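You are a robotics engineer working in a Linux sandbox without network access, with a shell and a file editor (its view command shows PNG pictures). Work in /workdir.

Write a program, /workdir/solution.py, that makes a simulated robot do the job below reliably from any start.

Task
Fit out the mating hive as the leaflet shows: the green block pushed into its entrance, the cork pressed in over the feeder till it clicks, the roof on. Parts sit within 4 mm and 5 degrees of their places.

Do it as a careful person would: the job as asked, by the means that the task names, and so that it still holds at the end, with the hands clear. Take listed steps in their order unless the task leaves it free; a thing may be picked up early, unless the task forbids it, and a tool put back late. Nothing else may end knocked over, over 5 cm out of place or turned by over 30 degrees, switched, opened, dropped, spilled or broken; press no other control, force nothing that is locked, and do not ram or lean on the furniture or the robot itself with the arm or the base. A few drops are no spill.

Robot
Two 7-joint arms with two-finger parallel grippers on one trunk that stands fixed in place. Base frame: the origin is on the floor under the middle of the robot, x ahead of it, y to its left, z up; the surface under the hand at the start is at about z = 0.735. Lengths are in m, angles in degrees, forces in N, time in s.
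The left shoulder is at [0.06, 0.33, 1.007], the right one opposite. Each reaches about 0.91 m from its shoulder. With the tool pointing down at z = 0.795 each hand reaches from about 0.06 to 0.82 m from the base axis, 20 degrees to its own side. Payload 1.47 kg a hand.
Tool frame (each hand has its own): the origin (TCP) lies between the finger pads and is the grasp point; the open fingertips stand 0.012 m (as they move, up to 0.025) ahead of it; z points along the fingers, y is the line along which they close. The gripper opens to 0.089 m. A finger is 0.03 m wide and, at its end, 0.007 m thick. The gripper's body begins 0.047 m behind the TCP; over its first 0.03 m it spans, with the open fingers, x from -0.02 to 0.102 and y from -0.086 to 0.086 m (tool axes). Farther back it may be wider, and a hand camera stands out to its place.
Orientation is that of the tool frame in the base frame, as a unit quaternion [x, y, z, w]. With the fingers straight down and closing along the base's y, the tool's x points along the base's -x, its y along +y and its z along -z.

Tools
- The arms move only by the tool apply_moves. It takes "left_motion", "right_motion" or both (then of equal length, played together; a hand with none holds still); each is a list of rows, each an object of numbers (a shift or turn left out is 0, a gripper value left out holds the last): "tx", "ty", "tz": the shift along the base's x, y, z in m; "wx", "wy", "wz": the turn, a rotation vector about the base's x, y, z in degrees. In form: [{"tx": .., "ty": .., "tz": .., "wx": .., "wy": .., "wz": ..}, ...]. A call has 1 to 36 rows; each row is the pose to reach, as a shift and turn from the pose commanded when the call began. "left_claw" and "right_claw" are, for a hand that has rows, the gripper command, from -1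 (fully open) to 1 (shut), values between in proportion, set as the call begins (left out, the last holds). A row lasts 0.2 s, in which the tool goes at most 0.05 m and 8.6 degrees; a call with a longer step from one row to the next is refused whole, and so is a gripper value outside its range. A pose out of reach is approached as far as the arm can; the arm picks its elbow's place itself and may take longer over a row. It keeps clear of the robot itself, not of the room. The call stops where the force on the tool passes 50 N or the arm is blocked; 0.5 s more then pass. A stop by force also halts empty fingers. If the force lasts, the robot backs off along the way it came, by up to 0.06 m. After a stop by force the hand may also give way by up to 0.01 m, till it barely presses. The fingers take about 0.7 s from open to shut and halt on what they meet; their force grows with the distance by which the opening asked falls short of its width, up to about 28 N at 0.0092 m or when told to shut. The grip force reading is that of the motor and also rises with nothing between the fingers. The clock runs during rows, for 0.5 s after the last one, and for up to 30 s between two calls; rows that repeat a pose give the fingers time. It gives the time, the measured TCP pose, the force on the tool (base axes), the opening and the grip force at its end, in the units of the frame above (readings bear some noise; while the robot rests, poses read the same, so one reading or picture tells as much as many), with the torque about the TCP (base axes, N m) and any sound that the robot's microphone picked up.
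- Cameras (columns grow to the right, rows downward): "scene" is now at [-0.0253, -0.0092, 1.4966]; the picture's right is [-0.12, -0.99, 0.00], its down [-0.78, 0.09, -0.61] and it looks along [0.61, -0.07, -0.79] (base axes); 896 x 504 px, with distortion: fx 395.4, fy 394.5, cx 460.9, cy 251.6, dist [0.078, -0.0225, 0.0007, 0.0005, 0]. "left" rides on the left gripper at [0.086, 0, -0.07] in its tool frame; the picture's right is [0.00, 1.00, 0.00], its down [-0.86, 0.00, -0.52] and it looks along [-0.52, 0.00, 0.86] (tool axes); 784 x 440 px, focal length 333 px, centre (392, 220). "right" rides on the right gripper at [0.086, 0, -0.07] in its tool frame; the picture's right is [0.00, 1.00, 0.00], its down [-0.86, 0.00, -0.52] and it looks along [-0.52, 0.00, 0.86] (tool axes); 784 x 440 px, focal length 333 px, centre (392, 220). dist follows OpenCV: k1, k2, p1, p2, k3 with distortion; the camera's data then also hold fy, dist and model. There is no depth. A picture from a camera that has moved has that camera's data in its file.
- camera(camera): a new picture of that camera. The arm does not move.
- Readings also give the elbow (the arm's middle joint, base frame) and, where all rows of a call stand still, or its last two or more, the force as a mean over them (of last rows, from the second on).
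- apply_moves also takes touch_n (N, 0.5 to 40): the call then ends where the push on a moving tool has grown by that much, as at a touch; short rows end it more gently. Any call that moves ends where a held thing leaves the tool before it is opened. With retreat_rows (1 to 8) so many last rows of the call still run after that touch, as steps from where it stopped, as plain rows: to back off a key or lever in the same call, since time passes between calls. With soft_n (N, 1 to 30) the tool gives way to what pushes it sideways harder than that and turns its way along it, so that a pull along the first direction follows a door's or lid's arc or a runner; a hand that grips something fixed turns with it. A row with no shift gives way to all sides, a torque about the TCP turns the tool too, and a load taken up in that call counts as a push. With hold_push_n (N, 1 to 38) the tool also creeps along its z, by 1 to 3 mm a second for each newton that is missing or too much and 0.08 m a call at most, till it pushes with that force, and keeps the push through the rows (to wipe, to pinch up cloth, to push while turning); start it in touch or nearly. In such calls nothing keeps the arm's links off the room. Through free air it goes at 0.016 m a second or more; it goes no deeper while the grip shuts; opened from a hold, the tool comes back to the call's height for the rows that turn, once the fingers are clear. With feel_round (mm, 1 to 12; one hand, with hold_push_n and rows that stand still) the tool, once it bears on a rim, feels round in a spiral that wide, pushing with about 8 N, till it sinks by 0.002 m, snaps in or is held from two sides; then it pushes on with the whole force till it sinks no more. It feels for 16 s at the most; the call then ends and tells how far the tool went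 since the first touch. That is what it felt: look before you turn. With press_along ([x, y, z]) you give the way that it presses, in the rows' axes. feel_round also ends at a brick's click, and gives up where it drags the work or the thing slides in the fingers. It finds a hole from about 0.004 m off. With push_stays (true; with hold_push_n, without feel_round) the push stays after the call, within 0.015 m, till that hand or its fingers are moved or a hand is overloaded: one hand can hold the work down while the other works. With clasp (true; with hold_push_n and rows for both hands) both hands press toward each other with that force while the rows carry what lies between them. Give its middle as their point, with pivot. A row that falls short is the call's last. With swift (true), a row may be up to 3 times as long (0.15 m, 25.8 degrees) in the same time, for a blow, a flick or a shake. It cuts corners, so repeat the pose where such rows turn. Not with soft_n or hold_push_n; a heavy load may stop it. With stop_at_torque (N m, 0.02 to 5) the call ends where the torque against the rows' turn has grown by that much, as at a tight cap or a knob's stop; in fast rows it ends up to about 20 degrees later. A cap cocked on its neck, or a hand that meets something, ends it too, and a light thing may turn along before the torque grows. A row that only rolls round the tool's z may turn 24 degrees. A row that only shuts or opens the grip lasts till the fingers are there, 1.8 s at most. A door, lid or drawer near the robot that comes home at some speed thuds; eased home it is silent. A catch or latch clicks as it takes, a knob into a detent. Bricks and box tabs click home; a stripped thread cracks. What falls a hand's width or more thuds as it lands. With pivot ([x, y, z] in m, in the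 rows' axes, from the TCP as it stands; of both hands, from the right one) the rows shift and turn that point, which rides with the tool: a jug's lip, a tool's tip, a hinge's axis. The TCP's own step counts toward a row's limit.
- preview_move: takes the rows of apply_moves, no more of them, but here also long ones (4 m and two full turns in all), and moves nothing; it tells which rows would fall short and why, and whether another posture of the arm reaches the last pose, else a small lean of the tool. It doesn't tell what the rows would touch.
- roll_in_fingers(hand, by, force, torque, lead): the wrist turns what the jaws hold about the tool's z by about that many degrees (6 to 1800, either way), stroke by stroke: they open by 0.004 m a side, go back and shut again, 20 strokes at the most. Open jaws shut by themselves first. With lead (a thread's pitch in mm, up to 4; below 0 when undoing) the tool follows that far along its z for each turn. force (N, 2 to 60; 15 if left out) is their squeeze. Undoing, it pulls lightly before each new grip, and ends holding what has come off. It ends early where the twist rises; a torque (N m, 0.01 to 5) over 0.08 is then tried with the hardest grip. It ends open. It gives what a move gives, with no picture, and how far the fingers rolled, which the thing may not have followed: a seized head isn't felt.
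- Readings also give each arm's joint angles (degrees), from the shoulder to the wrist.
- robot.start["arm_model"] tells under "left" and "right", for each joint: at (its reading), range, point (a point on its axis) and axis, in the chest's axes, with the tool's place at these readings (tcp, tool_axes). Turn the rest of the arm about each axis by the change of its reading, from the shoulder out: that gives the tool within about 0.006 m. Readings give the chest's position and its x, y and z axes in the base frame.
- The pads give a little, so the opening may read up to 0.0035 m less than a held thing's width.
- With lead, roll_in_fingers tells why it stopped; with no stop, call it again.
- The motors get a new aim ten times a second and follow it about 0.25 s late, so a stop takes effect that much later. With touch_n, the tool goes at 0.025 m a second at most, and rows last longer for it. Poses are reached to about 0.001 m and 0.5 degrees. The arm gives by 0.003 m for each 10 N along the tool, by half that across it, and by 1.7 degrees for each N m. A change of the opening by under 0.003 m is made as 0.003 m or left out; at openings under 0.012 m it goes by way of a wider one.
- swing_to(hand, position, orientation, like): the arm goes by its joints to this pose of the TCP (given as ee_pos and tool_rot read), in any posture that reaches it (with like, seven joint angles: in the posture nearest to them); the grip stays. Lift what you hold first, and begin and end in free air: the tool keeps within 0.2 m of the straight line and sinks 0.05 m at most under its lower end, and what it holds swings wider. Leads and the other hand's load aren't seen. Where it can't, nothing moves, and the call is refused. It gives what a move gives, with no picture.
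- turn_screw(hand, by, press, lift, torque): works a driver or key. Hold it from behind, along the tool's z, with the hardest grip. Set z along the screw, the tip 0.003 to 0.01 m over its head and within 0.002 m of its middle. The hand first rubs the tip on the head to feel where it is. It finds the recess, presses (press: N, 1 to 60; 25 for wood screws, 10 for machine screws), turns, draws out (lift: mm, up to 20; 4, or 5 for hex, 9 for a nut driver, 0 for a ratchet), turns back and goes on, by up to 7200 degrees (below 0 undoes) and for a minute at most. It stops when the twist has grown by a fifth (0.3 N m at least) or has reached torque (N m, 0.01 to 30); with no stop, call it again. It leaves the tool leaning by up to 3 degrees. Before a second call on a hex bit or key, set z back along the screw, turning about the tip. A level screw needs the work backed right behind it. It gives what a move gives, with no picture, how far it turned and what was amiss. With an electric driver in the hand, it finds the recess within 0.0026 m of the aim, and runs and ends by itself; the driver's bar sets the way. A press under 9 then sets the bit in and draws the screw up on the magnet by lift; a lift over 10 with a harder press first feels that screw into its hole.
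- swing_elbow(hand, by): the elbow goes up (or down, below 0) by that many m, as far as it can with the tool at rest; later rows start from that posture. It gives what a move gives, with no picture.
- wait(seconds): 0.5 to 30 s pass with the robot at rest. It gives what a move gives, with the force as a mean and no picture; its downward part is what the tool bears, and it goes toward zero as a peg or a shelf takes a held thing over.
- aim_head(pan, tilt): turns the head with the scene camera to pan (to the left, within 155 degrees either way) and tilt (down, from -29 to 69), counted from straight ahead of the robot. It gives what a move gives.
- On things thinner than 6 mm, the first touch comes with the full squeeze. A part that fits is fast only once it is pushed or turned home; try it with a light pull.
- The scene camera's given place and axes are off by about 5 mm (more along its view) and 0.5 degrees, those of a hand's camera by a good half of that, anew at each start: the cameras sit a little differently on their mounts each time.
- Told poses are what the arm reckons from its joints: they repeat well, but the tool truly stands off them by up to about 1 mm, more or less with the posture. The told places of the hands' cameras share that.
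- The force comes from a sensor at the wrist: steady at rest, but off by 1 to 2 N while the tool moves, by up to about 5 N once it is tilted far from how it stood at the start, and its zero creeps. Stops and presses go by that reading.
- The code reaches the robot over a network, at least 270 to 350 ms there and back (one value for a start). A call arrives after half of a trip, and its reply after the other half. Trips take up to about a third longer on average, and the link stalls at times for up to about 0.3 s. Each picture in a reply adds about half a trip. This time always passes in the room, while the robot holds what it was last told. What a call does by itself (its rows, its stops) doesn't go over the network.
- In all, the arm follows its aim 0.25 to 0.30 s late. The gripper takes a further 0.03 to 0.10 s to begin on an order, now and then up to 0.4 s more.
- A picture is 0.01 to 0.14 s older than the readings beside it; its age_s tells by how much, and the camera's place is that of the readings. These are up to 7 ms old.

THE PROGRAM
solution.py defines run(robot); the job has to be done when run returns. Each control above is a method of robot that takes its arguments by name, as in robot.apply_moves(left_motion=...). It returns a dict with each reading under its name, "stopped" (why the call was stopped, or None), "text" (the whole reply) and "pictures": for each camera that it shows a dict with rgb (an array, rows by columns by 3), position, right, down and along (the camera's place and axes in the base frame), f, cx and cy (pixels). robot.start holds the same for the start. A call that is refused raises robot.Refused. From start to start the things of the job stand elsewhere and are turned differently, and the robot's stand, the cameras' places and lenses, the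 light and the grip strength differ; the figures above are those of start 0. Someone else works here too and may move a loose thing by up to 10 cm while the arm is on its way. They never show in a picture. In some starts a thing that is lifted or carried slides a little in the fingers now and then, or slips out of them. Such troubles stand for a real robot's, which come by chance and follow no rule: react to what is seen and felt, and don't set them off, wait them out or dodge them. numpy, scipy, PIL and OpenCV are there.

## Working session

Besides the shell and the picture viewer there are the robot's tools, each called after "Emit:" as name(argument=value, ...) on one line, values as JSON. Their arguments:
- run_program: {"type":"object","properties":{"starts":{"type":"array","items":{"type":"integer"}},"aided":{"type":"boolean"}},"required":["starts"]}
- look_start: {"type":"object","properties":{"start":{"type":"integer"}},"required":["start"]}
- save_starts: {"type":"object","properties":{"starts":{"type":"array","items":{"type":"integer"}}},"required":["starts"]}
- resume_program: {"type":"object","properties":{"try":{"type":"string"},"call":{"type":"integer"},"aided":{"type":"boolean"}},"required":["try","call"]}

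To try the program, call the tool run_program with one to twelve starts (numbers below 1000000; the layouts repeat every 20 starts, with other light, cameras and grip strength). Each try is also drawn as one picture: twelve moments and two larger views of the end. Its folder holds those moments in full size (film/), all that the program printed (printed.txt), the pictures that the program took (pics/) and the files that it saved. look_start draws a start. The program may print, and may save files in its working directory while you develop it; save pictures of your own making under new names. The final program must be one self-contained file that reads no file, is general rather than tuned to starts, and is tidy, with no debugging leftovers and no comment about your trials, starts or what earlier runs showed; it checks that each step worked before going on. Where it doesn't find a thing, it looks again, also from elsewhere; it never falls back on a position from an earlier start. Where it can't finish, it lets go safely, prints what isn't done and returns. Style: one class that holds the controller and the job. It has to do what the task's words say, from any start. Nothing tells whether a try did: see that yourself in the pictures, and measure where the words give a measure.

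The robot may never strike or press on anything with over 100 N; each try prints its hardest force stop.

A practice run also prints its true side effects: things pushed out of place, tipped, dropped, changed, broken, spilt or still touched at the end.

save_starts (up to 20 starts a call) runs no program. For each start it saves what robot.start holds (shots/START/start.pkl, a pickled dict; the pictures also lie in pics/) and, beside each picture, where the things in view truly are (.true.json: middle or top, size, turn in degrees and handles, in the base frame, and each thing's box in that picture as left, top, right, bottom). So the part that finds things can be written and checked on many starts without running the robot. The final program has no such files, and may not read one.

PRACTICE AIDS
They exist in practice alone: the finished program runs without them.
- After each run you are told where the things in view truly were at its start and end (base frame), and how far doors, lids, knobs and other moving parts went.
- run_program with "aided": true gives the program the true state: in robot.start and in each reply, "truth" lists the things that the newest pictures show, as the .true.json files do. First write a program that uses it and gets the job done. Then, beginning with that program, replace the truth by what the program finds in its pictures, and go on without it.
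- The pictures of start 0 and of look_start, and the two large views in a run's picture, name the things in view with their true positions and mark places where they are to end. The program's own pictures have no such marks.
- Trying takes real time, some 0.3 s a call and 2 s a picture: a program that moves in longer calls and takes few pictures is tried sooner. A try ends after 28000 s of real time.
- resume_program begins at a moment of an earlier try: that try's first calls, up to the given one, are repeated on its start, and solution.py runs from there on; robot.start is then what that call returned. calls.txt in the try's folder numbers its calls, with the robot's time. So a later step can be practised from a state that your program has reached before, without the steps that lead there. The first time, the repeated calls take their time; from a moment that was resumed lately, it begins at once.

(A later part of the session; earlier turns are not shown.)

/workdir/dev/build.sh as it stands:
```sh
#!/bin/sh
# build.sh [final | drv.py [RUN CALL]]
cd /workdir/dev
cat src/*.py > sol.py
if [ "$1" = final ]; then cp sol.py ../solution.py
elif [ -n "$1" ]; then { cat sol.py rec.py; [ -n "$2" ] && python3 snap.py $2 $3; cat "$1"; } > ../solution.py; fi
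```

```bash
cd /workdir/dev; sed -n 260,560p src/50_job.py
```

```text
        """Brings a thing's pose up to date from a close view."""
        may_lie = bool(thing.base) or thing.fallen
        result = self.confirm(view, thing)
        if not may_lie and not (result and result.share > SURE):
            result = best_of([result, self.search(view, thing)])
        if not result:
            raise self.lose(thing, f"the {thing.name} isn't where it was", may_lie)
        self.put(thing, result.pose)

    def observe_held(self, view, hand):
        """Measures how the part lies between the fingers, where it may have slid down and swung.

        A frame shows edge-on, so only its slide can be told, and the excluder is too thin even for that.
        """
        shape, view = hand.holds.shape, self.past_things(view, hand.holds)
        crossing = np.abs(shape.tangents @ hand.grasp[:3, 1]) > 0.7
        ends = changed(shape, points=shape.points[crossing], tangents=shape.tangents[crossing])
        plumb = turned(y=np.degrees(np.arctan2(-hand.pose[2, 0], -hand.pose[2, 2])))
        spread, drops = (1, 0.5, 3, 0.3, 2, 0.3), (0, 5, 10, -5)
        if hand.holds.name == "excluder":
            spread, drops = (0.01, 0.5, 0.01, 0.3, 0.01, 0.3), [0]
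        elif hand.holds.name in RACK_PLACES and not hand.grip.slanted:
            spread = (0.5, 0.5, 3, 0.3, 0.01, 0.3)
        options = []
        for drop in drops:
            slide = unknown(shifted(z=drop), spread)
            chain = [inv(view.pose) @ hand.pose @ plumb, slide, inv(hand.grasp @ plumb)]
            share = adjust([slide], [(view, shape, chain)], (9, 4, 2))[0].share
            share += adjust([unknown(np.eye(4), ANYHOW)], [(view, ends, chain)], [2])[0].share / 2
            options.append((share - abs(slide.pose[2, 3]) / 100, slide.pose))
        hand.grasp = hand.grasp @ plumb @ inv(plumb @ max(options, key=lambda option: option[0])[1])
        self.follow()

    def vantages(self, hand, point):
        """The poses within reach from which the hand's camera looks at a point from close by."""
        tools = [self.cruising(pose(point, (0, 0, yaw)) @ raised(DOWN, 60) @ turned(y=tilt))
                 for yaw in range(0, 360, 30) for tilt in (0, 20)]
        return [tool for tool in tools if strain(hand.side, tool) < np.inf]

    def look_at(self, hand, thing, tool):
        """A close view of a thing: from above the given pose, unless it shows far better from elsewhere."""
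        tool = self.cruising(raised(tool, 60))
        tools = sorted(self.vantages(hand, carried(thing.pose, thing.shape.middle)), key=lambda t: apart(t, tool)[1])
        if strain(hand.side, tool) < np.inf or not tools:
            tools.insert(0, tool)
        if thing.name == "excluder":  # Seen from beyond its ends, its shiny edges mislead.
            tools = [t for t in tools if abs((inv(thing.pose) @ t @ CAMERA)[1, 3]) < 51] or tools
        views = [Record(pose=t @ CAMERA, hiders=[(finger_shape(round(OPEN)), t)], **hand.lens) for t in tools]
        doubts = [vagueness(self.past_things(view, thing), thing.shape, thing.pose, FLAT) for view in views]
        self.travel(hand, next(t for t, doubt in zip(tools, doubts) if doubt <= 2.2 * min(doubts)), OPEN)
        return self.look(hand.side)

    def overview(self, hand, x, out, turn):
        """A view straight down from high above the table."""
        camera = shifted(x, out * hand.out - 75, 1240) @ turned(z=180 + turn * hand.out) @ DOWN @ turned(z=90)
        self.travel(hand, camera @ inv(CAMERA), OPEN)
        return self.look(hand.side)

    def survey(self):
        """Looks over the table, from more places if need be, till the pose of every thing is known."""
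        first = self.ground is None
        views = {hand.side: [self.view_of(hand.side, self.robot.start["pictures"][hand.side])] if first else []
                 for hand in self.hands}
        for hand in self.hands:
            self.park(hand)
        scene = self.look("scene")
        sought = [t for t in self.things.values() if t is not self.leaflet and not t.base and not self.holder(t)
                  and (t.grips or t.pose is None)]
        for viewpoints in OVERVIEWS:
            for hand in self.hands:
                if not hand.holds:
                    self.park(self.other(hand))
                    views[hand.side] += [self.overview(hand, *viewpoint) for viewpoint in viewpoints]
                    if first:
                        self.calibrate(hand, views[hand.side])
            for thing in sought:
                self.locate(thing, views["left"] + views["right"])
            for thing in sought:
                if thing.pose is None and thing.last is not None and thing.seats:
                    self.hunt(thing, views["left"] + views["right"])
            sought = [thing for thing in sought if thing.pose is None]
            if not sought:
                break
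        if self.leaflet.pose is None:
            self.locate_leaflet([scene] + views["left"] + views["right"])
        if first:
            self.ground = ConvexHull(np.vstack([carried(t.pose, t.shape.corners)[:, :2] for t in self.obstacles()]))

    def locate_leaflet(self, views):
        rough = find_leaflet(views)
        if rough is not None:
            sheet = unknown(rough, (15, 15, 0.1, 0.1, 0.1, 3))
            adjust([sheet], [(self.past_things(view), self.leaflet.shape, [inv(view.pose), sheet]) for view in views],
                   (14, 8, 4))
            self.leaflet.pose = sheet.pose

    def locate(self, thing, views):
        """Finds a thing where it was, or standing elsewhere. One that no view could show keeps its pose."""
        result = None
        if thing.pose is not None:
            result = best_of(r for r in (self.confirm(view, thing) for view in views) if r and r.share > 0.5)
            shown = max(colour_match(self.past_things(view, thing), thing.shape, thing.pose)[1] for view in views)
            if not result and shown < 0.3:
                return
        if not thing.fallen and not (result and result.share > SURE):
            result = best_of([result] + [self.search(view, thing) for view in views])
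        if result:
            self.put(thing, result.pose)
        elif thing.pose is not None:
            self.lose(thing, "", thing.fallen)

    def hunt(self, part, overviews):
        """Finds a part that may lie anyhow, from close by at the likeliest places."""
        overviews = [self.past_things(view) for view in overviews]
        close, far = ([pose(carried(where, part.shape.middle)) for where in tumbled_poses(overviews, part.shape, part.last, r)]
                      for r in (200, 900))
        for place in distinct(close[:1] + [pose(part.last)] + far, 70, 1)[:4]:
            point = np.r_[place[:2, 3], TABLE + 50]
            hand = min(self.hands, key=lambda h: norm(point - SHOULDERS[h.side]) + 1000 * bool(h.holds))
            tools = self.vantages(hand, point)
            if not tools:
                continue
            self.park(self.other(hand))
            views = []
            for roll in (-90, 0, 90):
                self.travel(hand, min(tools, key=lambda t: abs(twist(hand.side, t) - roll) + lean(t)), OPEN)
                views.append(self.look(hand.side))
            part.pose = self.pin_down(part, views, point)
            if part.pose is not None:
                return

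    def pin_down(self, part, views, point):
        """The pose near a point, in any attitude, that several close views bear out for a part; or None."""
        for base in (self.hive, self.rack):
            result = base.pose is not None and best_of(self.confirm(view, base) for view in views)
            if result and near(result.pose, base.pose, 6, 3):
                self.put(base, result.pose)
        views = [self.past_things(view) for view in views]
        seats = [self.hive.pose @ seat for seat in part.seats[:1] if self.hive.pose is not None]
        starts = tumbled_poses(views, part.shape, point, 140) + seats + [slot for _, slot in self.free_slots(part)]

        def merit(result):
            return result.count * result.share * result.colour

        results = [match(views, part.shape, start, ANYHOW, (14, 8, 4, 2)) for start in starts]
        for result in sorted(results, key=merit)[-2:]:
            middle = pose(part.shape.middle)
            results += [match(views, part.shape, result.pose @ middle @ pose(turn=turn) @ inv(middle), ANYHOW)
                        for turn in 180 * np.eye(3)]
        best = max(results, key=merit, default=None)
        if not (best and best.share > 0.45 and best.colour > 0.55 and best.count > 60):
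            return None
        return slots_right_way(views, part.shape, best.pose) if part.name == "excluder" else best.pose

    # ---- planning

    @staticmethod
    def spare_room(tool, opening, obstacles):
        """The room that the hand has to spare in this pose; below 0 it is too near something."""
        spare = 8.0
        for points, margin in ((finger_shape(round(opening)).points, 0.8), (wrist_points(), 4)):
            points = carried(tool, points)
            spare = min([spare, points[:, 2].min() - TABLE - margin]
                        + [room(points, t.shape, t.pose, 14) - margin for t in obstacles])
            if spare < 0:
                break
        return spare

    def effort(self, hand, tools, top, opening, obstacles):
        """The cost of working in these tool poses after coming down from `top`; infinite where it can't be done."""
        snags = sum(any(near(snag, tool, 20, 12) for tool in tools) for snag in self.snags)
        cost, spare = max(strain(hand.side, tool) for tool in tools + [top]) + (0, 4, np.inf)[min(snags, 2)], np.inf
        for tool in tools:
            if cost == np.inf or spare < 0:
                return np.inf
            spare = min(spare, self.spare_room(tool, opening, obstacles))
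        return cost + 2 / (1 + spare) if spare >= 0 else np.inf

    def pick_cost(self, hand, thing, where, grip):
        """The cost of taking a thing at `where`, or of setting it down there."""
        tool = where @ grip.tool
        if strain(hand.side, tool) == np.inf:
            return np.inf
        around = self.obstacles(thing) + [Record(shape=self.whole(thing), pose=where)]
        top = self.cruising(approach(tool, grip), thing, grip.tool)
        return (tool[2, 1] / 0.3) ** 2 + self.effort(hand, [tool, approach(tool, grip)], top, grip.opening, around)

    def seat_cost(self, hand, part, seat, grip):
        where = self.hive.pose @ seat
        before = where @ shifted(y=-22) if part.name == "block" else raised(where, 25)
        if (grip.slanted or strain(hand.side, where @ grip.tool) == np.inf
                or self.crowded(part.shape, before, 4, part, self.hive)):
            return np.inf
        top = self.cruising(before @ grip.tool, part, grip.tool)
        return self.effort(hand, [where @ grip.tool, before @ grip.tool], top, grip.width + 5, self.obstacles(part))

    def crowded(self, shape, where, margin, *but):
        points = carried(where, shape.points)
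        return any(room(points, t.shape, t.pose) < margin or room(carried(t.pose, t.shape.corners), shape, where) < 0
                   for t in self.obstacles(*but))

    def on_ground(self, points, margin):
        """Whether the points lie on the part of the table that the things stood on."""
        return np.max(points[:, :2] @ self.ground.equations[:, :2].T + self.ground.equations[:, 2]) < margin

    def picks(self, thing):
        """The ways to take a thing as it lies, the best first."""
        holder = self.holder(thing)
        if holder:
            return [Record(hand=holder, grip=changed(holder.grip, tool=holder.grasp), cost=0.0)]
        found = [Record(hand=hand, grip=grip, cost=grip.cost + self.pick_cost(hand, thing, thing.pose, grip))
                 for hand, grip in product(self.hands, thing.grips + thing.rescue * thing.fallen)]
        return sorted((pick for pick in found if pick.cost < np.inf), key=lambda pick: pick.cost)

    def direct_plan(self, part, picks):
        """The best of the picks with which the part can go into the hive, with its seat; or None."""
        best = None
        for pick, seat in product(picks, part.seats):
            if best and pick.cost > best.cost - 0.5:
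                break
            cost = pick.cost + self.seat_cost(pick.hand, part, seat, pick.grip)
            if cost < (best.cost if best else np.inf):
                best = Record(thing=part, hand=pick.hand, grip=pick.grip, seat=seat, spot=None, cost=cost)
        return best

    def free_slots(self, part):
        """The empty places for a frame or the excluder in the rack and in the hive, as (base, pose)."""
        places = [(base, place) for name in RACK_PLACES if name[:5] == part.name[:5]
                  for base, place in ((self.rack, RACK_PLACES[name]), (self.hive, self.things[name].seats[0]))]
        return [(base, base.pose @ place) for base, place in places if base.pose is not None
                and not any(near(base.pose @ place, t.pose, 15, 181) for t in self.obstacles(part))]

    def free_spots(self, part, rest):
        """Where a part can be set down: in an empty slot or, turned as `rest`, on the open table."""
        yield from [(base, slot @ turned(z=turn)) for base, slot in self.free_slots(part) for turn in part.turns]
        if part.name == "excluder":
            return
        corners = carried(rest, part.shape.corners - part.shape.middle)
        rest = raised(rest, TABLE - corners[:, 2].min()) @ pose(-part.shape.middle)
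        reach = make_shape([("table", drum(norm(corners[:, :2], axis=1).max(), (TABLE + 5, TABLE + 60)))], 10)
        places = [shifted(*p) for p in pixel_grid(self.ground.min_bound, self.ground.max_bound, 25).reshape(-1, 2)]
        places = [p for p in places if self.on_ground(carried(p, reach.corners), 20)
                  and not self.crowded(reach, p, 15, part)]
        places.sort(key=lambda p: norm((p - self.hive.pose)[:2, 3]) + norm(p[:2, 3] - (400, 0)))
        yield from [(None, p @ turned(z=yaw) @ rest) for p in places[:48:3] for yaw in range(0, 360, 45)]

    def parking_plans(self, part, picks, rest=np.eye(4)):
        """For each free spot, the best of the picks with which the part can be set down there."""
        picks = [pick for pick in picks if lean(rest @ pick.grip.tool) < MOST_LEAN][:20]
        for base, spot in self.free_spots(part, rest) if picks else []:
            risk = 4 * (part.name in RACK_PLACES and not base)
            plans = [Record(thing=part, hand=p.hand, grip=p.grip, base=base, spot=spot,
                            cost=p.cost + risk + self.pick_cost(p.hand, part, spot, p.grip))
                     for p in picks if not (base and p.grip.slanted)]
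            yield from [plan for plan in sorted(plans, key=lambda plan: plan.cost)[:1] if plan.cost < np.inf]

    def relay_plan(self, part, picks, onward, rest=np.eye(4)):
        """How to set a part down, turned as `rest`, where one of the onward picks can take it over; or None."""
        onward = [pick for pick in onward if lean(rest @ pick.grip.tool) < MOST_LEAN]
        options = []
        for plan in self.parking_plans(part, picks, rest) if onward else []:
            plan.cost += min(p.cost + self.pick_cost(p.hand, part, plan.spot, p.grip) for p in onward)
            if plan.cost < np.inf:
                options.append(plan)
            if len(options) == 10:
                break
        return min(options, key=lambda plan: plan.cost, default=None)

    def all_picks(self, grips):
        return [Record(hand=hand, grip=grip, cost=grip.cost) for hand, grip in product(self.hands, grips)]

    def part_plan(self, part):
        """How to bring a part into the hive, or else to a spot from which it can go there; or None."""
        picks = self.picks(part)
        onward = (self.direct_plan(part, [pick]) for pick in self.all_picks(part.grips))
        return self.direct_plan(part, picks) or self.relay_plan(part, picks, filter(None, onward))

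    def righting_plan(self, part):
        """How to stand a held or fallen part upright on the table, if need be by way of its side; or None."""
        picks = self.picks(part)
        onward = self.all_picks(grip for grip in part.rescue if lean(grip.tool) < MOST_LEAN)
        by_side = (self.relay_plan(part, picks, onward, rest) for rest in SIDES)
        return next(self.parking_plans(part, picks), None) or next(filter(None, by_side), None)

    def room_plan(self, part):
        """The least slide of the hive after which the part can be fitted, or None."""
        here, picks = self.hive.pose, self.picks(self.hive)
        moves = product(range(-125, 126, 25), range(-125, 126, 25), (0, 14, -14, 28, -28, 45, -45, 65, -65, 90, -90))
        for x, y, turn in sorted(moves, key=lambda m: np.hypot(m[0] / 45, m[1] / 45) ** 2 + (m[2] / 28) ** 2)[1:]:
            way = [between(here, spun(shifted(x, y) @ here, turn), share) for share in (1, 0.8, 0.6, 0.4, 0.2)]
            if (not self.on_ground(carried(way[0], self.hive.shape.corners), 20)
                    or any(self.crowded(self.hive.shape, p, 8 if p is way[0] else 2, self.hive) for p in way)):
                continue
            able = (p for p in picks if all(self.pick_cost(p.hand, self.hive, w, p.grip) < np.inf for w in way))
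            pick = next(able, None)
            if pick and all(self.fits_with_hive_at(part, where) for where in way[:2]):
                return Record(thing=self.hive, hand=pick.hand, grip=pick.grip, base=None, spot=way[0], cost=pick.cost)
        return None

    def fits_with_hive_at(self, part, where):
        here = self.hive.pose
```

```bash
cd /workdir/dev; sed -n 560,870p src/50_job.py
```

```text
        here = self.hive.pose
        self.put(self.hive, where)
        plan = self.part_plan(part)
        self.put(self.hive, here)
        return bool(plan)

    def plan(self, part):
        """The next move for a part: into the hive, to a better spot, out of the hand, or of the hive itself."""
        missing = [t.name for t in (self.hive, self.rack, part) if t.pose is None]
        if missing:
            raise Setback(f"the {missing[0]} can't be found")
        holder = self.holder(part)
        plan = holder and holder.doubts and self.righting_plan(part) or self.part_plan(part)
        if not plan and (holder or part.fallen):
            plan = self.righting_plan(part)
        if not plan and not holder:
            plan = self.room_plan(part)
        if not plan:
            raise Setback(f"there is no room to fit the {part.name}")
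        return plan

    # ---- handling

    def take(self, hand, thing, grip):
        """Looks at a thing from above and, unless it lies otherwise than planned, closes the fingers on it."""
        planned = thing.pose
        self.observe(self.look_at(hand, thing, planned @ grip.tool), thing)
        if len(thing.turns) > 2:
            thing.pose = thing.pose @ turned(z=yaw_of(inv(thing.pose) @ planned))
        if not near(thing.pose, planned, 6, 4):
            return False
        goal = thing.pose @ grip.tool
        entry = approach(goal, grip)
        self.travel(hand, entry if norm((entry - goal)[:2, 3]) > 1 else self.above(hand, goal), grip.opening)
        if not self.sink(hand, goal, step=2.0 if grip.slanted else 5.0) and not near(hand.pose, goal, 2.5, 3):
            self.move(hand, [raised(entry, max(0, hand.pose[2, 3] - goal[2, 3]))], step=10)
            raise self.snag(goal, f"the fingers met something on their way to the {thing.name}")
        self.set_fingers(hand, 0)
        if not max(grip.width - 5, 0.6) < hand.opening < grip.width + 3:
            self.set_fingers(hand, grip.opening)
            self.move(hand, [entry], step=10)
            raise self.lose(thing, f"the fingers missed the {thing.name}", thing.fallen or bool(thing.base))
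        off = inv(goal) @ hand.pose
        hand.holds, hand.grip, hand.doubts = thing, grip, False
        hand.grasp = grip.tool @ pose(off[:3, 3] * (1, 0, 1), turn_of(off) * (0, 1, 0))
        thing.base, thing.fallen = None, False
        if thing.name == "block" and near(thing.pose, self.hive.pose @ thing.seats[0], 20, 20):
            self.nudge(hand, -22 * self.hive.pose[:3, 1], step=2)
        return True

    def let_go(self, hand):
        hand.holds = None
        self.set_fingers(hand, hand.grip.width + 5)
        self.move(hand, [approach(pose(hand.offset) @ hand.aim, hand.grip)], step=8)
        self.rise(hand)

    def peeking(self, hand, tool):
        """A pose beside this one from which the camera sees past the held part."""
        part = hand.holds
        sides = [self.above(hand, tool @ shifted(y=way * part.aside)) for way in (-1, 1)]
        return min(sides, key=lambda side: strain(hand.side, side) + norm(side[:2, 3] - SHOULDERS[hand.side][:2]) / 100
                   + 9 * self.crowded(part.shape, side @ inv(hand.grasp), 12, part))

    def line_up(self, hand, base, place):
        """Brings the held part above a place in the hive or the rack, checking both by sight."""
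        for _ in range(3):
            goal = self.above(hand, base.pose @ place @ hand.grasp)
            self.travel(hand, self.peeking(hand, goal) if hand.holds.aside else goal)
            view = self.look(hand.side)
            self.observe_held(view, hand)
            self.observe(view, base)
            if near(goal, self.above(hand, base.pose @ place @ hand.grasp), 10, 4):
                return
            if base is self.hive and self.seat_cost(hand, hand.holds, place, self.picks(hand.holds)[0].grip) == np.inf:
                break
        raise Setback(f"the {hand.holds.name} can't be lined up")

    def look_again(self, hand, base):
        """Renews the poses of the held part and its goal from close by, as far as they show."""
        view = self.look(hand.side)
        self.observe_held(view, hand)
        result = self.confirm(view, base)
        if result and near(result.pose, base.pose, 6, 3):
            self.put(base, result.pose)

    def jiggle(self, hand):
        """Circles with a light push, wider and wider, till a part that rests on an edge sinks. Tells if it did."""
        start, angles = pose(hand.offset) @ hand.aim, np.radians(np.arange(0, 541, 30))
        for radius in (1.8, 3.0, 4.2):
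            circle = [shifted(radius * np.cos(a), radius * np.sin(a), -2.2) @ start for a in angles]
            self.move(hand, circle + [raised(start, -2.2)] * 2)
            if hand.pose[2, 3] < start[2, 3] - 1.3:
                return True
        return False

    def lower_into(self, hand, base, place):
        """Lowers the held part till it rests in its place, feeling about for the way in."""
        part = hand.holds
        for _ in range(2):
            self.line_up(hand, base, place)
            self.travel(hand, self.above(hand, base.pose @ place @ hand.grasp))
            if part.name.startswith("frame") and self.sink(hand, base.pose @ raised(place, 32) @ hand.grasp):
                self.look_again(hand, base)
            goal = base.pose @ place @ hand.grasp
            self.move(hand, [raised(goal, hand.pose[2, 3] - goal[2, 3])], step=10)
            for _ in range(4):
                if self.sink(hand, raised(goal, -9), 3.5, 3.5):
                    break
                if hand.pose[2, 3] - goal[2, 3] < part.slack:
                    return self.let_go(hand)
                if not self.jiggle(hand):
                    break
        hand.doubts = True
        raise self.snag(goal, f"the {part.name} doesn't go into its place")

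    def slide_block(self, hand, seat):
        """Sets the block on the landing board and slides its tongue into the entrance."""
        before = shifted(y=-22) @ seat
        self.line_up(hand, self.hive, seat)
        self.travel(hand, self.hive.pose @ raised(before, 6) @ hand.grasp)
        self.look_again(hand, self.hive)
        self.move(hand, [self.hive.pose @ raised(before, 4) @ hand.grasp], step=3)
        if self.sink(hand, self.hive.pose @ raised(before, -6) @ hand.grasp, 2, 1.2):
            raise Setback("the block doesn't come to rest on the landing board")
        self.nudge(hand, 23 * self.hive.pose[:3, 1] + (0, 0, 0.3), step=2)
        self.let_go(hand)

    def push_block(self, hand, seat):
        """Pushes the block home from behind with shut fingers."""
        block = self.things["block"]
        gap = (seat - inv(self.hive.pose) @ block.pose)[1, 3]
        back = pose(-(gap + 8) * self.hive.pose[:3, 1])
        ends = [self.hive.pose @ seat @ grip.tool for grip in grips((0, -33, 17), 0, 0, 0, (-8, -16, -22, 15, 30))]
        costs = [apart(end, hand.pose)[1] / 30
                 + self.effort(hand, [end, back @ end], self.cruising(back @ end), 0, self.obstacles(block)) for end in ends]
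        if min(costs) == np.inf:
            raise Setback("there is no room behind the block")
        end = ends[np.argmin(costs)]
        self.travel(hand, back @ end, 0)
        self.move(hand, [end], step=1.5)
        self.nudge(hand, -6 * self.hive.pose[:3, 1], step=3)
        block.pose = self.hive.pose @ seat

    def press_cork(self, hand, seat):
        """Presses the cork down with shut fingers, harder and harder till it clicks."""
        top = self.hive.pose @ seat @ shifted(z=24)
        tools = [top @ turned(z=yaw) @ DOWN @ turned(y=tilt) @ shifted(x=12 * np.sign(tilt), z=-fingertip(0))
                 for yaw in range(0, 360, 30) for tilt in (0, 12, 24)]
        tool = min(tools, key=lambda t: lean(t) / 6 + apart(t, hand.pose)[1] / 90
                   + self.effort(hand, [raised(t, 6)], raised(t, 60), 0, self.obstacles()))
        self.travel(hand, raised(tool, 25), 0)
        rest = hand.force
        if self.sink(hand, raised(tool, -6), 3, 2):
            raise Setback("the cork isn't in the hole")
        pressing = True
        while pressing and not self.clicked and norm(hand.force - rest) < 47 and hand.pose[2, 3] > tool[2, 3] - 12:
            pressing = self.nudge(hand, (0, 0, -1.5 if norm(hand.force - rest) > 32 else -4), step=2)
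        self.nudge(hand, (0, 0, 50), step=8)

    def inspect(self, hand, part, seat):
        """Looks at a part that has been let go in the hive, and gives its pose there."""
        view = self.look_at(hand, part, raised(hand.pose, -35))
        hive = self.confirm(view, self.hive)
        if hive:
            self.put(self.hive, hive.pose)
        views = [self.past_things(view, part)]
        results = [match(views, part.shape, self.hive.pose @ seat, SEATED, (5, 3, 2, 2)),
                   match(views, part.shape, part.pose, (5, 5, 1, 0.5, 0.5, 2), (16, 8, 4, 2)),
                   match(views, part.shape, part.pose, ANYHOW, (20, 10, 5, 2))]
        bottom = carried(self.hive.pose @ seat, part.shape.corners)[:, 2].min()
        results = results[:2] + [r for r in results[2:] if carried(r.pose, part.shape.corners)[:, 2].min() > bottom - 3]
        result = next(r for r in results if r.count >= 0.8 * max(r.count for r in results))
        if part.name == "board":
            result = right_way_round(views, part.shape, result)
        if result.share < 0.3:
            raise self.lose(part, f"the {part.name} didn't stay in the hive")
        part.pose = result.pose
        return inv(self.hive.pose) @ part.pose

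    def fit_block(self, hand, block, seat):
        self.slide_block(hand, seat)
        place = self.inspect(hand, block, seat)
        for _ in range(3):
            if near(place, seat, 1.8, 3) or abs((place - seat)[0, 3]) > 5:
                break
            self.push_block(hand, seat)
            before, place = place, self.inspect(hand, block, seat)
            if near(place, before, 1.5, 5):
                break
        return place

    def fit_cork(self, hand, cork, seat):
        """Puts the cork into the board's hole and presses it; the click tells that it is home."""
        board = self.things["board"]
        place, self.clicked = board.place @ inv(board.seats[0]) @ seat, False
        self.lower_into(hand, self.hive, place)
        for _ in range(3):
            if not self.clicked and near(self.inspect(hand, cork, place), place, 6, 181):
                self.press_cork(hand, place)
        if not self.clicked:
            raise self.lose(cork, "the cork doesn't click")
        return place

    def fit(self, hand, seat):
        """Puts the held part into its seat and checks that it sits there."""
        part = hand.holds
        if part.name == "block":
            place = self.fit_block(hand, part, seat)
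        elif part.name == "cork":
            place = seat = self.fit_cork(hand, part, seat)
        else:
            self.lower_into(hand, self.hive, seat)
            place = self.inspect(hand, part, seat)
        cocked = part.aside and np.ptp(carried(place, box(100, 60, [0]))[:, 2]) > 4
        if cocked or not near(place, seat, 3.5, 4):
            raise self.lose(part, f"the {part.name} doesn't sit right")
        part.base, part.place, part.fitted = self.hive, place, True

    def set_down(self, hand, base, spot):
        """Sets the held part down on the table or in a slot, or slides the held hive."""
        thing = hand.holds
        if thing is self.hive:
            self.move(hand, [spot @ hand.grasp], step=8)
            self.let_go(hand)
            self.observe(self.look_at(hand, thing, hand.pose), thing)
        elif base:
            place = inv(base.pose) @ spot
            self.lower_into(hand, base, place)
            thing.base, thing.place = base, place
            self.follow()
        else:
            self.travel(hand, self.above(hand, spot @ hand.grasp))
            self.observe_held(self.look(hand.side), hand)
            goal = spot @ hand.grasp
            self.travel(hand, self.above(hand, goal))
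            if self.sink(hand, raised(goal, 8), 3):
                self.sink(hand, raised(goal, -5), 1.5, 1.5)
            if not near(hand.pose, goal, 7, 5):
                raise self.snag(goal, f"the {thing.name} can't be set down there", 2)
            self.let_go(hand)
            thing.pose, thing.fallen = spot, thing.name in RACK_PLACES or bool(slant(spot) > 10)

    def carry_out(self, plan):
        self.park(self.other(plan.hand))
        if plan.hand.elbow_roll > 60 and not plan.hand.holds:
            self.park(plan.hand)
        if plan.hand.holds or self.take(plan.hand, plan.thing, plan.grip):
            if plan.spot is None:
                self.fit(plan.hand, plan.seat)
            else:
                self.set_down(plan.hand, plan.base, plan.spot)

    def install(self, part):
        """Works on a part till it is fitted; after a setback it looks over the table and plans anew."""
        self.snags, setbacks, unsure = [], 0, self.ground is None
        for _ in range(24):
            try:
                if unsure:
                    self.survey()
                unsure = False
                self.carry_out(self.plan(part))
            except (Setback, self.robot.Refused):
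                setbacks, unsure = setbacks + 1, True
                if setbacks == 8:
                    raise
            if part.fitted:
                return
        raise Setback(f"the {part.name} can't be brought to the hive")

    def order_notches(self):
        """Gives the notches farthest from the rack to the first frames, so the nearer stay free to pass them on."""
        frames = [part for part in self.parts if part.name.startswith("frame")]
        seats = sorted((f.seats for f in frames), key=lambda s: -apart(self.hive.pose @ s[0], self.rack.pose)[0])
        for frame, frame_seats in zip(frames, seats):
            frame.seats = frame_seats

    def clear_off(self, hand):
        """Sets down what a hand still holds, if need be right where it is, and takes the hand away."""
        with suppress(Setback, self.robot.Refused):
            if hand.holds and hand.holds.seats and self.hive.pose is not None:
                for plan in islice(self.parking_plans(hand.holds, self.picks(hand.holds)), 1):
                    self.set_down(hand, plan.base, plan.spot)
        with suppress(Setback, self.robot.Refused):
            if hand.holds:
                self.sink(hand, raised(hand.pose, TABLE - hand.pose[2, 3]))
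                self.let_go(hand)
        with suppress(Setback, self.robot.Refused):
            self.park(hand)

    def run(self):
        try:
            for part in self.parts:
                if part.name == "frame 1":
                    self.order_notches()
                if not part.fitted:
                    self.install(part)
        except (Setback, self.robot.Refused) as setback:
            print(f"Stopped: {setback}. Not fitted: {', '.join(p.name for p in self.parts if not p.fitted)}.")
        for hand in sorted(self.hands, key=lambda hand: not hand.holds):
            self.clear_off(hand)


def run(robot):
    HiveFitter(robot).run()
```

```bash
cd /workdir/dev; cat drv.py rec.py st.py a1.py cases.py rq.py drop.py dropbuild.sh; ./build.sh drv.py; python3 -c "import ast;ast.parse(open('/workdir/solution.py').read())"; df -h /workdir | tail -1; du -sh /workdir/runs
```

```text
_S=Setback
class Setback(RuntimeError):
    def __init__(s,m):
        super().__init__(m); m and say('!! SETBACK',len(_R.log)-1,m)
class Dev(HiveFitter):
    def n(s): return f'{len(s.robot.log)-1} t{s.robot.t:.0f}'
    def survey(s,*a,**k):
        t0=_tm.process_time();super().survey(*a,**k)
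        say(s.n(),'survey cpu %.0f'%(_tm.process_time()-t0),'; '.join(f'{t.name} {versus(s.robot,t)}' for t in s.things.values() if not t.base))
    def plan(s,part):
        t0=_tm.process_time();p=super().plan(part)
        say(s.n(),'PLAN',part.name,':',p.thing.name,p.hand.side,'lean %.0f cost %.1f'%(lean(p.grip.tool),p.cost),'' if p.spot is None else 'to '+six(p.spot),'cpu %.0f'%(_tm.process_time()-t0))
        return p
    def confirm(s,view,thing):
        r=super().confirm(view,thing);s.robot.last=r;return r
    def observe(s,view,thing):
        old=thing.pose;super().observe(view,thing);r=s.robot.last
        say('  ',s.n(),'obs',thing.name,'moved %.1f %.1f'%apart(old,thing.pose),'SEARCHED' if not r else 'sh %.2f col %.2f n %d'%(r.share,r.colour,r.count),versus(s.robot,thing))
    def observe_held(s,view,hand):
        old=hand.grasp;super().observe_held(view,hand)
        say('  ',s.n(),'held',six(inv(hand.grasp)@old),'w%.1f'%hand.opening,versus(s.robot,hand.holds))
    def pin_down(s,part,views,point):
        t0=_tm.process_time();p=super().pin_down(part,views,point)
        say('  ',s.n(),'PIN',part.name,point,None if p is None else six(p)+' slant %.0f '%slant(p)+versus(s.robot,changed(part,pose=p)),'cpu %.0f'%(_tm.process_time()-t0));return p
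    def take(s,hand,thing,grip):
        r=super().take(hand,thing,grip);say('  ',s.n(),'took' if r else 'REPLAN','w%.1f'%hand.opening,hand.force);return r
    def let_go(s,hand):
        say('  ',s.n(),'let go at',six(inv(s.hive.pose)@hand.holds.pose) if s.hive.pose is not None else '',hand.force);super().let_go(hand)
    def inspect(s,hand,part,*a):
        p=super().inspect(hand,part,*a);say('  ',s.n(),'inspect',six(p),versus(s.robot,part),'| hive',versus(s.robot,s.hive));return p
def run(robot):
    global _R
    np.set_printoptions(suppress=True, linewidth=170,precision=1)
    _R=robot=Rec(robot)
    try:
        J=globals().get('Drop',Dev)(robot)
        if 'SNAP' in globals(): restore(J,SNAP); J.take_in(robot.start)
        robot.job=J
        if 'SNAP' in globals(): J.parts=J.parts
        J.run(); say(J.n(),'END' if all(p.fitted for p in J.parts) else 'GAVE UP')
    except Exception:
        say(_tb.format_exc()[-900:]); print('failed')
    finally: robot.save()

import pickle as _pk, time as _tm, traceback as _tb
_out=open('dev.txt','w')
def say(*a):
    print(*a,file=_out,flush=True)
class Rec:
    """dev only: logs every call and reply"""
    def __init__(s,robot):
        s._r=robot; s.start=robot.start; s.Refused=robot.Refused; s.log=[('start',{},s._slim(robot.start))]; s.job=None; s.snaps={}; s.truth=robot.start.get('truth'); s.t=0
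    def _slim(s,o):
        d=dict(o); d['pictures']={c:{k:(v if k!='rgb' else cv2.imencode('.png',v)[1]) for k,v in p.items()} for c,p in o.get('pictures',{}).items()}
        return d
    def snap(s):
        J=s.job
        if J: s.snaps[len(s.log)-1]=_pk.dumps(dict(things={n:{k:(v.name if k=='base' and v else v) for k,v in vars(t).items() if k not in('shape','grips','rescue','turns','solids')} for n,t in J.things.items()},
            hands=[{k:(v.name if k=='holds' and v else v) for k,v in vars(h).items()} for h in J.hands],
            rest={k:v for k,v in vars(J).items() if k not in('robot','things','hands','hive','rack','leaflet','parts','reply') and not callable(v)}))
    def __getattr__(s,n):
        f=getattr(s._r,n)
        def g(**kw):
            s.snap()
            try: o=f(**kw)
            except s.Refused as e:
                say('   REFUSED',len(s.log),n,str(e)[:150])
                s.log.append((n,kw,{'refused':str(e),'pictures':{}})); raise
            if o.get('truth'): s.truth=o['truth']
            s.t=o.get('time_s',s.t)
            if o.get('heard'): say('   HEARD',len(s.log),o['heard'])
            if o.get('stopped') and 'as much as was asked' not in str(o['stopped']): say('   STOP',len(s.log),str(o['stopped'])[:150])
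            s.log.append((n,kw,s._slim(o))); return o
        return g
    def save(s):
        _pk.dump(s.snaps,open('snaps.pkl','wb'))
        for i in range(0,len(s.log),150): _pk.dump(s.log[i:i+150],open('log%s.pkl'%('_%02d'%(i//150) if i else ''),'wb'))
def restore(J,blob):
    import base64,zlib
    d=_pk.loads(zlib.decompress(base64.b64decode(blob)) if blob[:1]!=b'\x80' else blob)
    for n,t in d['things'].items():
        vars(J.things[n]).update(t)
        if t['base']: J.things[n].base=J.things[t['base']]
    for h,v in zip(J.hands,d['hands']):
        vars(h).update(v); h.holds=J.things[h.holds] if h.holds else None
    vars(J).update(d['rest'])
_NAMES={'hive':'hive box','excluder':'queen excluder','feeder':'feeder tub','block':'entrance block','board':'crown board','roof':'hive roof','cork':'cork','leaflet':'hive leaflet','frame':'wax frame'}
def versus(R,t):
    """error of a believed pose against the truth"""
    if t.pose is None: return 'None'
    if not R.truth: return ''
    T=R.truth['things'] if isinstance(R.truth,dict) else R.truth
    T=[x for x in T if x['name']==_NAMES.get(t.name.split()[0])]
    if not T: return 'no truth'
    c=carried(t.pose,t.shape.middle)
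    x=min(T,key=lambda x:norm(np.array(x['centre'])*1000-c));d=c-np.array(x['centre'])*1000
    m=360/len(t.turns)
    return 'err %.1f %.1f %.1f yaw %.1f tilt %s'%(*d,(yaw_of(t.pose)-x['yaw']+m/2)%m-m/2,x['tilt'])
def six(T): return '[%.1f %.1f %.1f | %.1f %.1f %.1f]'%(*T[:3,3],*turn_of(T))
# st.py RUN : one line a start with the true end state, plus the setbacks
import sys,glob,re,json
for d in sorted(glob.glob(f'/workdir/runs/{int(sys.argv[1]):03d}_*'),key=lambda d:int(d.split('start')[-1])):
    t=open(d+'/dev.txt').read().splitlines()
    print(d.split('/')[-1],t[-1] if 'END' in t[-1] else 'FAIL '+[l for l in t if l.strip()][-1][:120])
    for l in t:
        if re.search(r'DROPPED|PIN|SETBACK|STOP|REFUSED|SEARCHED|HEARD(?! \d+ snap)|PLAN.*: hive',l): print('    ',l.strip()[:170])
# attempts per part
import glob,re,sys
for d in sorted(glob.glob(f'/workdir/runs/{int(sys.argv[1]):03d}_*'),key=lambda d:int(d.split('start')[-1])):
    out=[];n=0;cur=None
    for l in open(d+'/dev.txt'):
        m=re.search(r'PLAN (.*?) : (.*?) (left|right) lean (\d+)',l)
        if m: cur=m.group(2)[:2]+m.group(2)[-1]+m.group(4)+('*' if ' to ' in l else '');n=0
        if 'obs hive' in l or 'obs rack' in l: n+=1
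        if 'let go' in l: out.append(f'{cur}:{n}')
        if 'SETBACK' in l: out.append(f'{cur}:{n}!')
    print(d.split('start')[-1],' '.join(out))
from rq import *
import time,sys
CASES=[('20.31',189,'frame 3'),('21.21',597,'frame 4'),('18.9',191,'frame 2'),('18.17',530,'frame 1'),('18.17',537,'frame 3'),('18.17',611,'frame 4'),
 ('21.23',161,'excluder'),('18.13',71,'excluder'),('18.17',127,'excluder'),('18.19',118,'excluder'),('20.21',169,'excluder'),('18.9',471,'roof')]
def case(run,k,n):
    J=state(run,k);t=J.things[n]
    if t.pose is None:
        import re
        l=[l for l in open(folder(run)+'/dev.txt') if re.match(rf'\s*{k} t\d+ PIN {n}',l)][0]
        v=[float(x) for x in re.findall(r'-?\d+\.\d+',l.split('] [')[1].split(']')[0])];t.pose=pose(v[:3],v[3:]);t.fallen=True
    return J,t
if __name__=='__main__':
  ims=[]
  for run,k,n in CASES:
    J,t=case(run,k,n);t0=time.time();picks=J.picks(t)
    try: p=J.plan(t);r=f'{p.thing.name} {p.hand.side} lean {lean(p.grip.tool):.0f} '+('seat' if p.spot is None else 'slant %.0f'%slant(p.spot))
    except Setback as e: r='NONE'
    print(run,k,n,len(picks),'picks',r,'%.0fs'%(time.time()-t0),flush=True)
    if len(sys.argv)>1: ims.append(tag(side(J,carried(t.pose,t.shape.middle),25,40,size=(440,330)),f'{run} {k}'))
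  if ims: mont(ims,'a.png',4)
# rq: job state from a snapshot, for offline planning
from rs import *
from top import top
def state(run,k):
    S=pickle.load(open(folder(run)+'/snaps.pkl','rb'));J=HiveFitter(Fake(shot(0)[0]));restore(J,S[min(k,max(S))]);J.snags=[];return J
def side(J,c,az,el=25,R=520,size=(520,380),tool=None):
    """a shaded picture of the known things, seen from a direction"""
    T=pose(c,(0,0,az))@turned(z=-90)@turned(x=-90-el)@shifted(z=-R)
    v=Record(pose=T,focal=np.array([700.,700]),centre=np.array(size)/2,size=np.array(size))
    px=pixel_grid((0,0),v.size-1,1);rays=rays_through(v,px.reshape(-1,2));D=np.full(len(rays),np.inf);im=np.full((len(rays),3),70.)
    C=dict(blue=(90,140,220),red=(220,40,40),green=(30,170,60),yellow=(230,210,40),wax=(220,160,20),steel=(190,200,210),white=(240,240,240),black=(25,25,25),beech=(190,130,90),felt=(80,120,110))
    items=[(t.shape,t.pose) for t in J.obstacles()]+([(make_shape(finger_solids(tool[1])+wrist_solids()),tool[0])] if tool else [])
    for sh,P in items:
        d,f=cast(sh,inv(T)@P,rays);m=d<D;D[m]=d[m]
        col=np.array([C.get(n,(220,190,130)) for n in COLOURS])[sh.colours[f[m]]]
        im[m]=col*(0.65+0.35*(sh.normals[f[m]]@P[:3,:3].T@unit(np.array([.3,.5,.8]))))[:,None]
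    return im.reshape(size[1],size[0],3).astype(np.uint8)

_S=Setback
class Setback(RuntimeError):
    def __init__(s,m):
        super().__init__(m); m and say('!! SETBACK',len(_R.log)-1,m)
class Dev(HiveFitter):
    def n(s): return f'{len(s.robot.log)-1} t{s.robot.t:.0f}'
    def survey(s,*a,**k):
        t0=_tm.process_time();super().survey(*a,**k)
        say(s.n(),'survey cpu %.0f'%(_tm.process_time()-t0),'; '.join(f'{t.name} {versus(s.robot,t)}' for t in s.things.values() if not t.base))
    def plan(s,part):
        t0=_tm.process_time();p=super().plan(part)
        say(s.n(),'PLAN',part.name,':',p.thing.name,p.hand.side,'lean %.0f cost %.1f'%(lean(p.grip.tool),p.cost),'' if p.spot is None else 'to '+six(p.spot),'cpu %.0f'%(_tm.process_time()-t0))
        return p
    def confirm(s,view,thing):
        r=super().confirm(view,thing);s.robot.last=r;return r
    def observe(s,view,thing):
        old=thing.pose;super().observe(view,thing);r=s.robot.last
        say('  ',s.n(),'obs',thing.name,'moved %.1f %.1f'%apart(old,thing.pose),'SEARCHED' if not r else 'sh %.2f col %.2f n %d'%(r.share,r.colour,r.count),versus(s.robot,thing))
    def observe_held(s,view,hand):
        old=hand.grasp;super().observe_held(view,hand)
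        say('  ',s.n(),'held',six(inv(hand.grasp)@old),'w%.1f'%hand.opening,versus(s.robot,hand.holds))
    def pin_down(s,part,views,point):
        t0=_tm.process_time();p=super().pin_down(part,views,point)
        say('  ',s.n(),'PIN',part.name,point,None if p is None else six(p)+' slant %.0f '%slant(p)+versus(s.robot,changed(part,pose=p)),'cpu %.0f'%(_tm.process_time()-t0));return p
    def take(s,hand,thing,grip):
        r=super().take(hand,thing,grip);say('  ',s.n(),'took' if r else 'REPLAN','w%.1f'%hand.opening,hand.force);return r
    def let_go(s,hand):
        say('  ',s.n(),'let go at',six(inv(s.hive.pose)@hand.holds.pose) if s.hive.pose is not None else '',hand.force);super().let_go(hand)
    def inspect(s,hand,part,*a):
        p=super().inspect(hand,part,*a);say('  ',s.n(),'inspect',six(p),versus(s.robot,part),'| hive',versus(s.robot,s.hive));return p
def run(robot):
    global _R
    np.set_printoptions(suppress=True, linewidth=170,precision=1)
    _R=robot=Rec(robot)
    try:
        J=globals().get('Drop',Dev)(robot)
        if 'SNAP' in globals(): restore(J,SNAP); J.take_in(robot.start)
        robot.job=J
        if 'SNAP' in globals(): J.parts=J.parts
        J.run(); say(J.n(),'END' if all(p.fitted for p in J.parts) else 'GAVE UP')
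    except Exception:
        say(_tb.format_exc()[-900:]); print('failed')
    finally: robot.save()

class Drop(Dev):
    """opens the fingers once at a random moment of a carry"""
    def __init__(s,robot):
        super().__init__(robot);s.dropped=[]
        s.rng=np.random.default_rng(SALT+int(np.asarray(robot.start['pictures']['scene']['rgb'],int).sum()%100000) if robot.start.get('pictures') else SALT)
        s.pending=None
    def take(s,hand,thing,grip):
        r=super().take(hand,thing,grip)
        if r and thing.seats and thing.name not in s.dropped:
            s.dropped.append(thing.name)
            if s.rng.random()<CHANCE.get(thing.name[:5],0): s.pending=s.rng.random()*1.15-0.15
        return r
    def travel(s,hand,goal,opening=None):
        if s.pending is None or not hand.holds: return super().travel(hand,goal,opening)
        share,s.pending=s.pending,None
        s.rise(hand)
        R=s.robot;real=R.apply_moves
        def split(**kw):
            del R.apply_moves
            key=hand.side+'_motion';rows=kw[key];k=max(0,int(share*len(rows)))
            P=[np.eye(4)]+[pose([r[c] for c in('tx','ty','tz')],[r[c] for c in('wx','wy','wz')]) for r in rows]
            if k: real(**{key:rows[:k]})
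            rest=[dict(zip(('tx','ty','tz','wx','wy','wz'),np.r_[(p-P[k])[:3,3],turn_of(p@inv(P[k]))].tolist())) for p in P[k+1:k+4]]
            real(**{key:rest,hand.side+'_claw':float(1-2*min(hand.grip.width+12,OPEN)/OPEN)})
            o=dict(real(**{key:[dict(tx=0)]*3,hand.side+'_claw':1.0}));o['stopped']='the held thing left the tool'
            say('   DROPPED',hand.holds.name,'row',k,'of',len(rows));return o
        R.apply_moves=split
        super().travel(hand,goal,opening)
    def install(s,part):
        try: super().install(part)
        except Setback as e:
            say('!! SETBACK GIVE UP',part.name,e)
            for h in s.hands: s.clear_off(h)
SALT=1
CHANCE=dict(block=.4,exclu=1,feede=.6,frame=.4,board=.6,cork=.6,roof=.6)
#!/bin/sh
# dropbuild.sh SALT "dict(...)" [RUN CALL]
cd /workdir/dev
{ cat drv.py drop0.py; echo "SALT=$1"; echo "CHANCE=$2"; } > drop.py; ./build.sh drop.py $3 $4
/dev/vda        252G  3.2G   78G   4% /
1.7G	/workdir/runs
```

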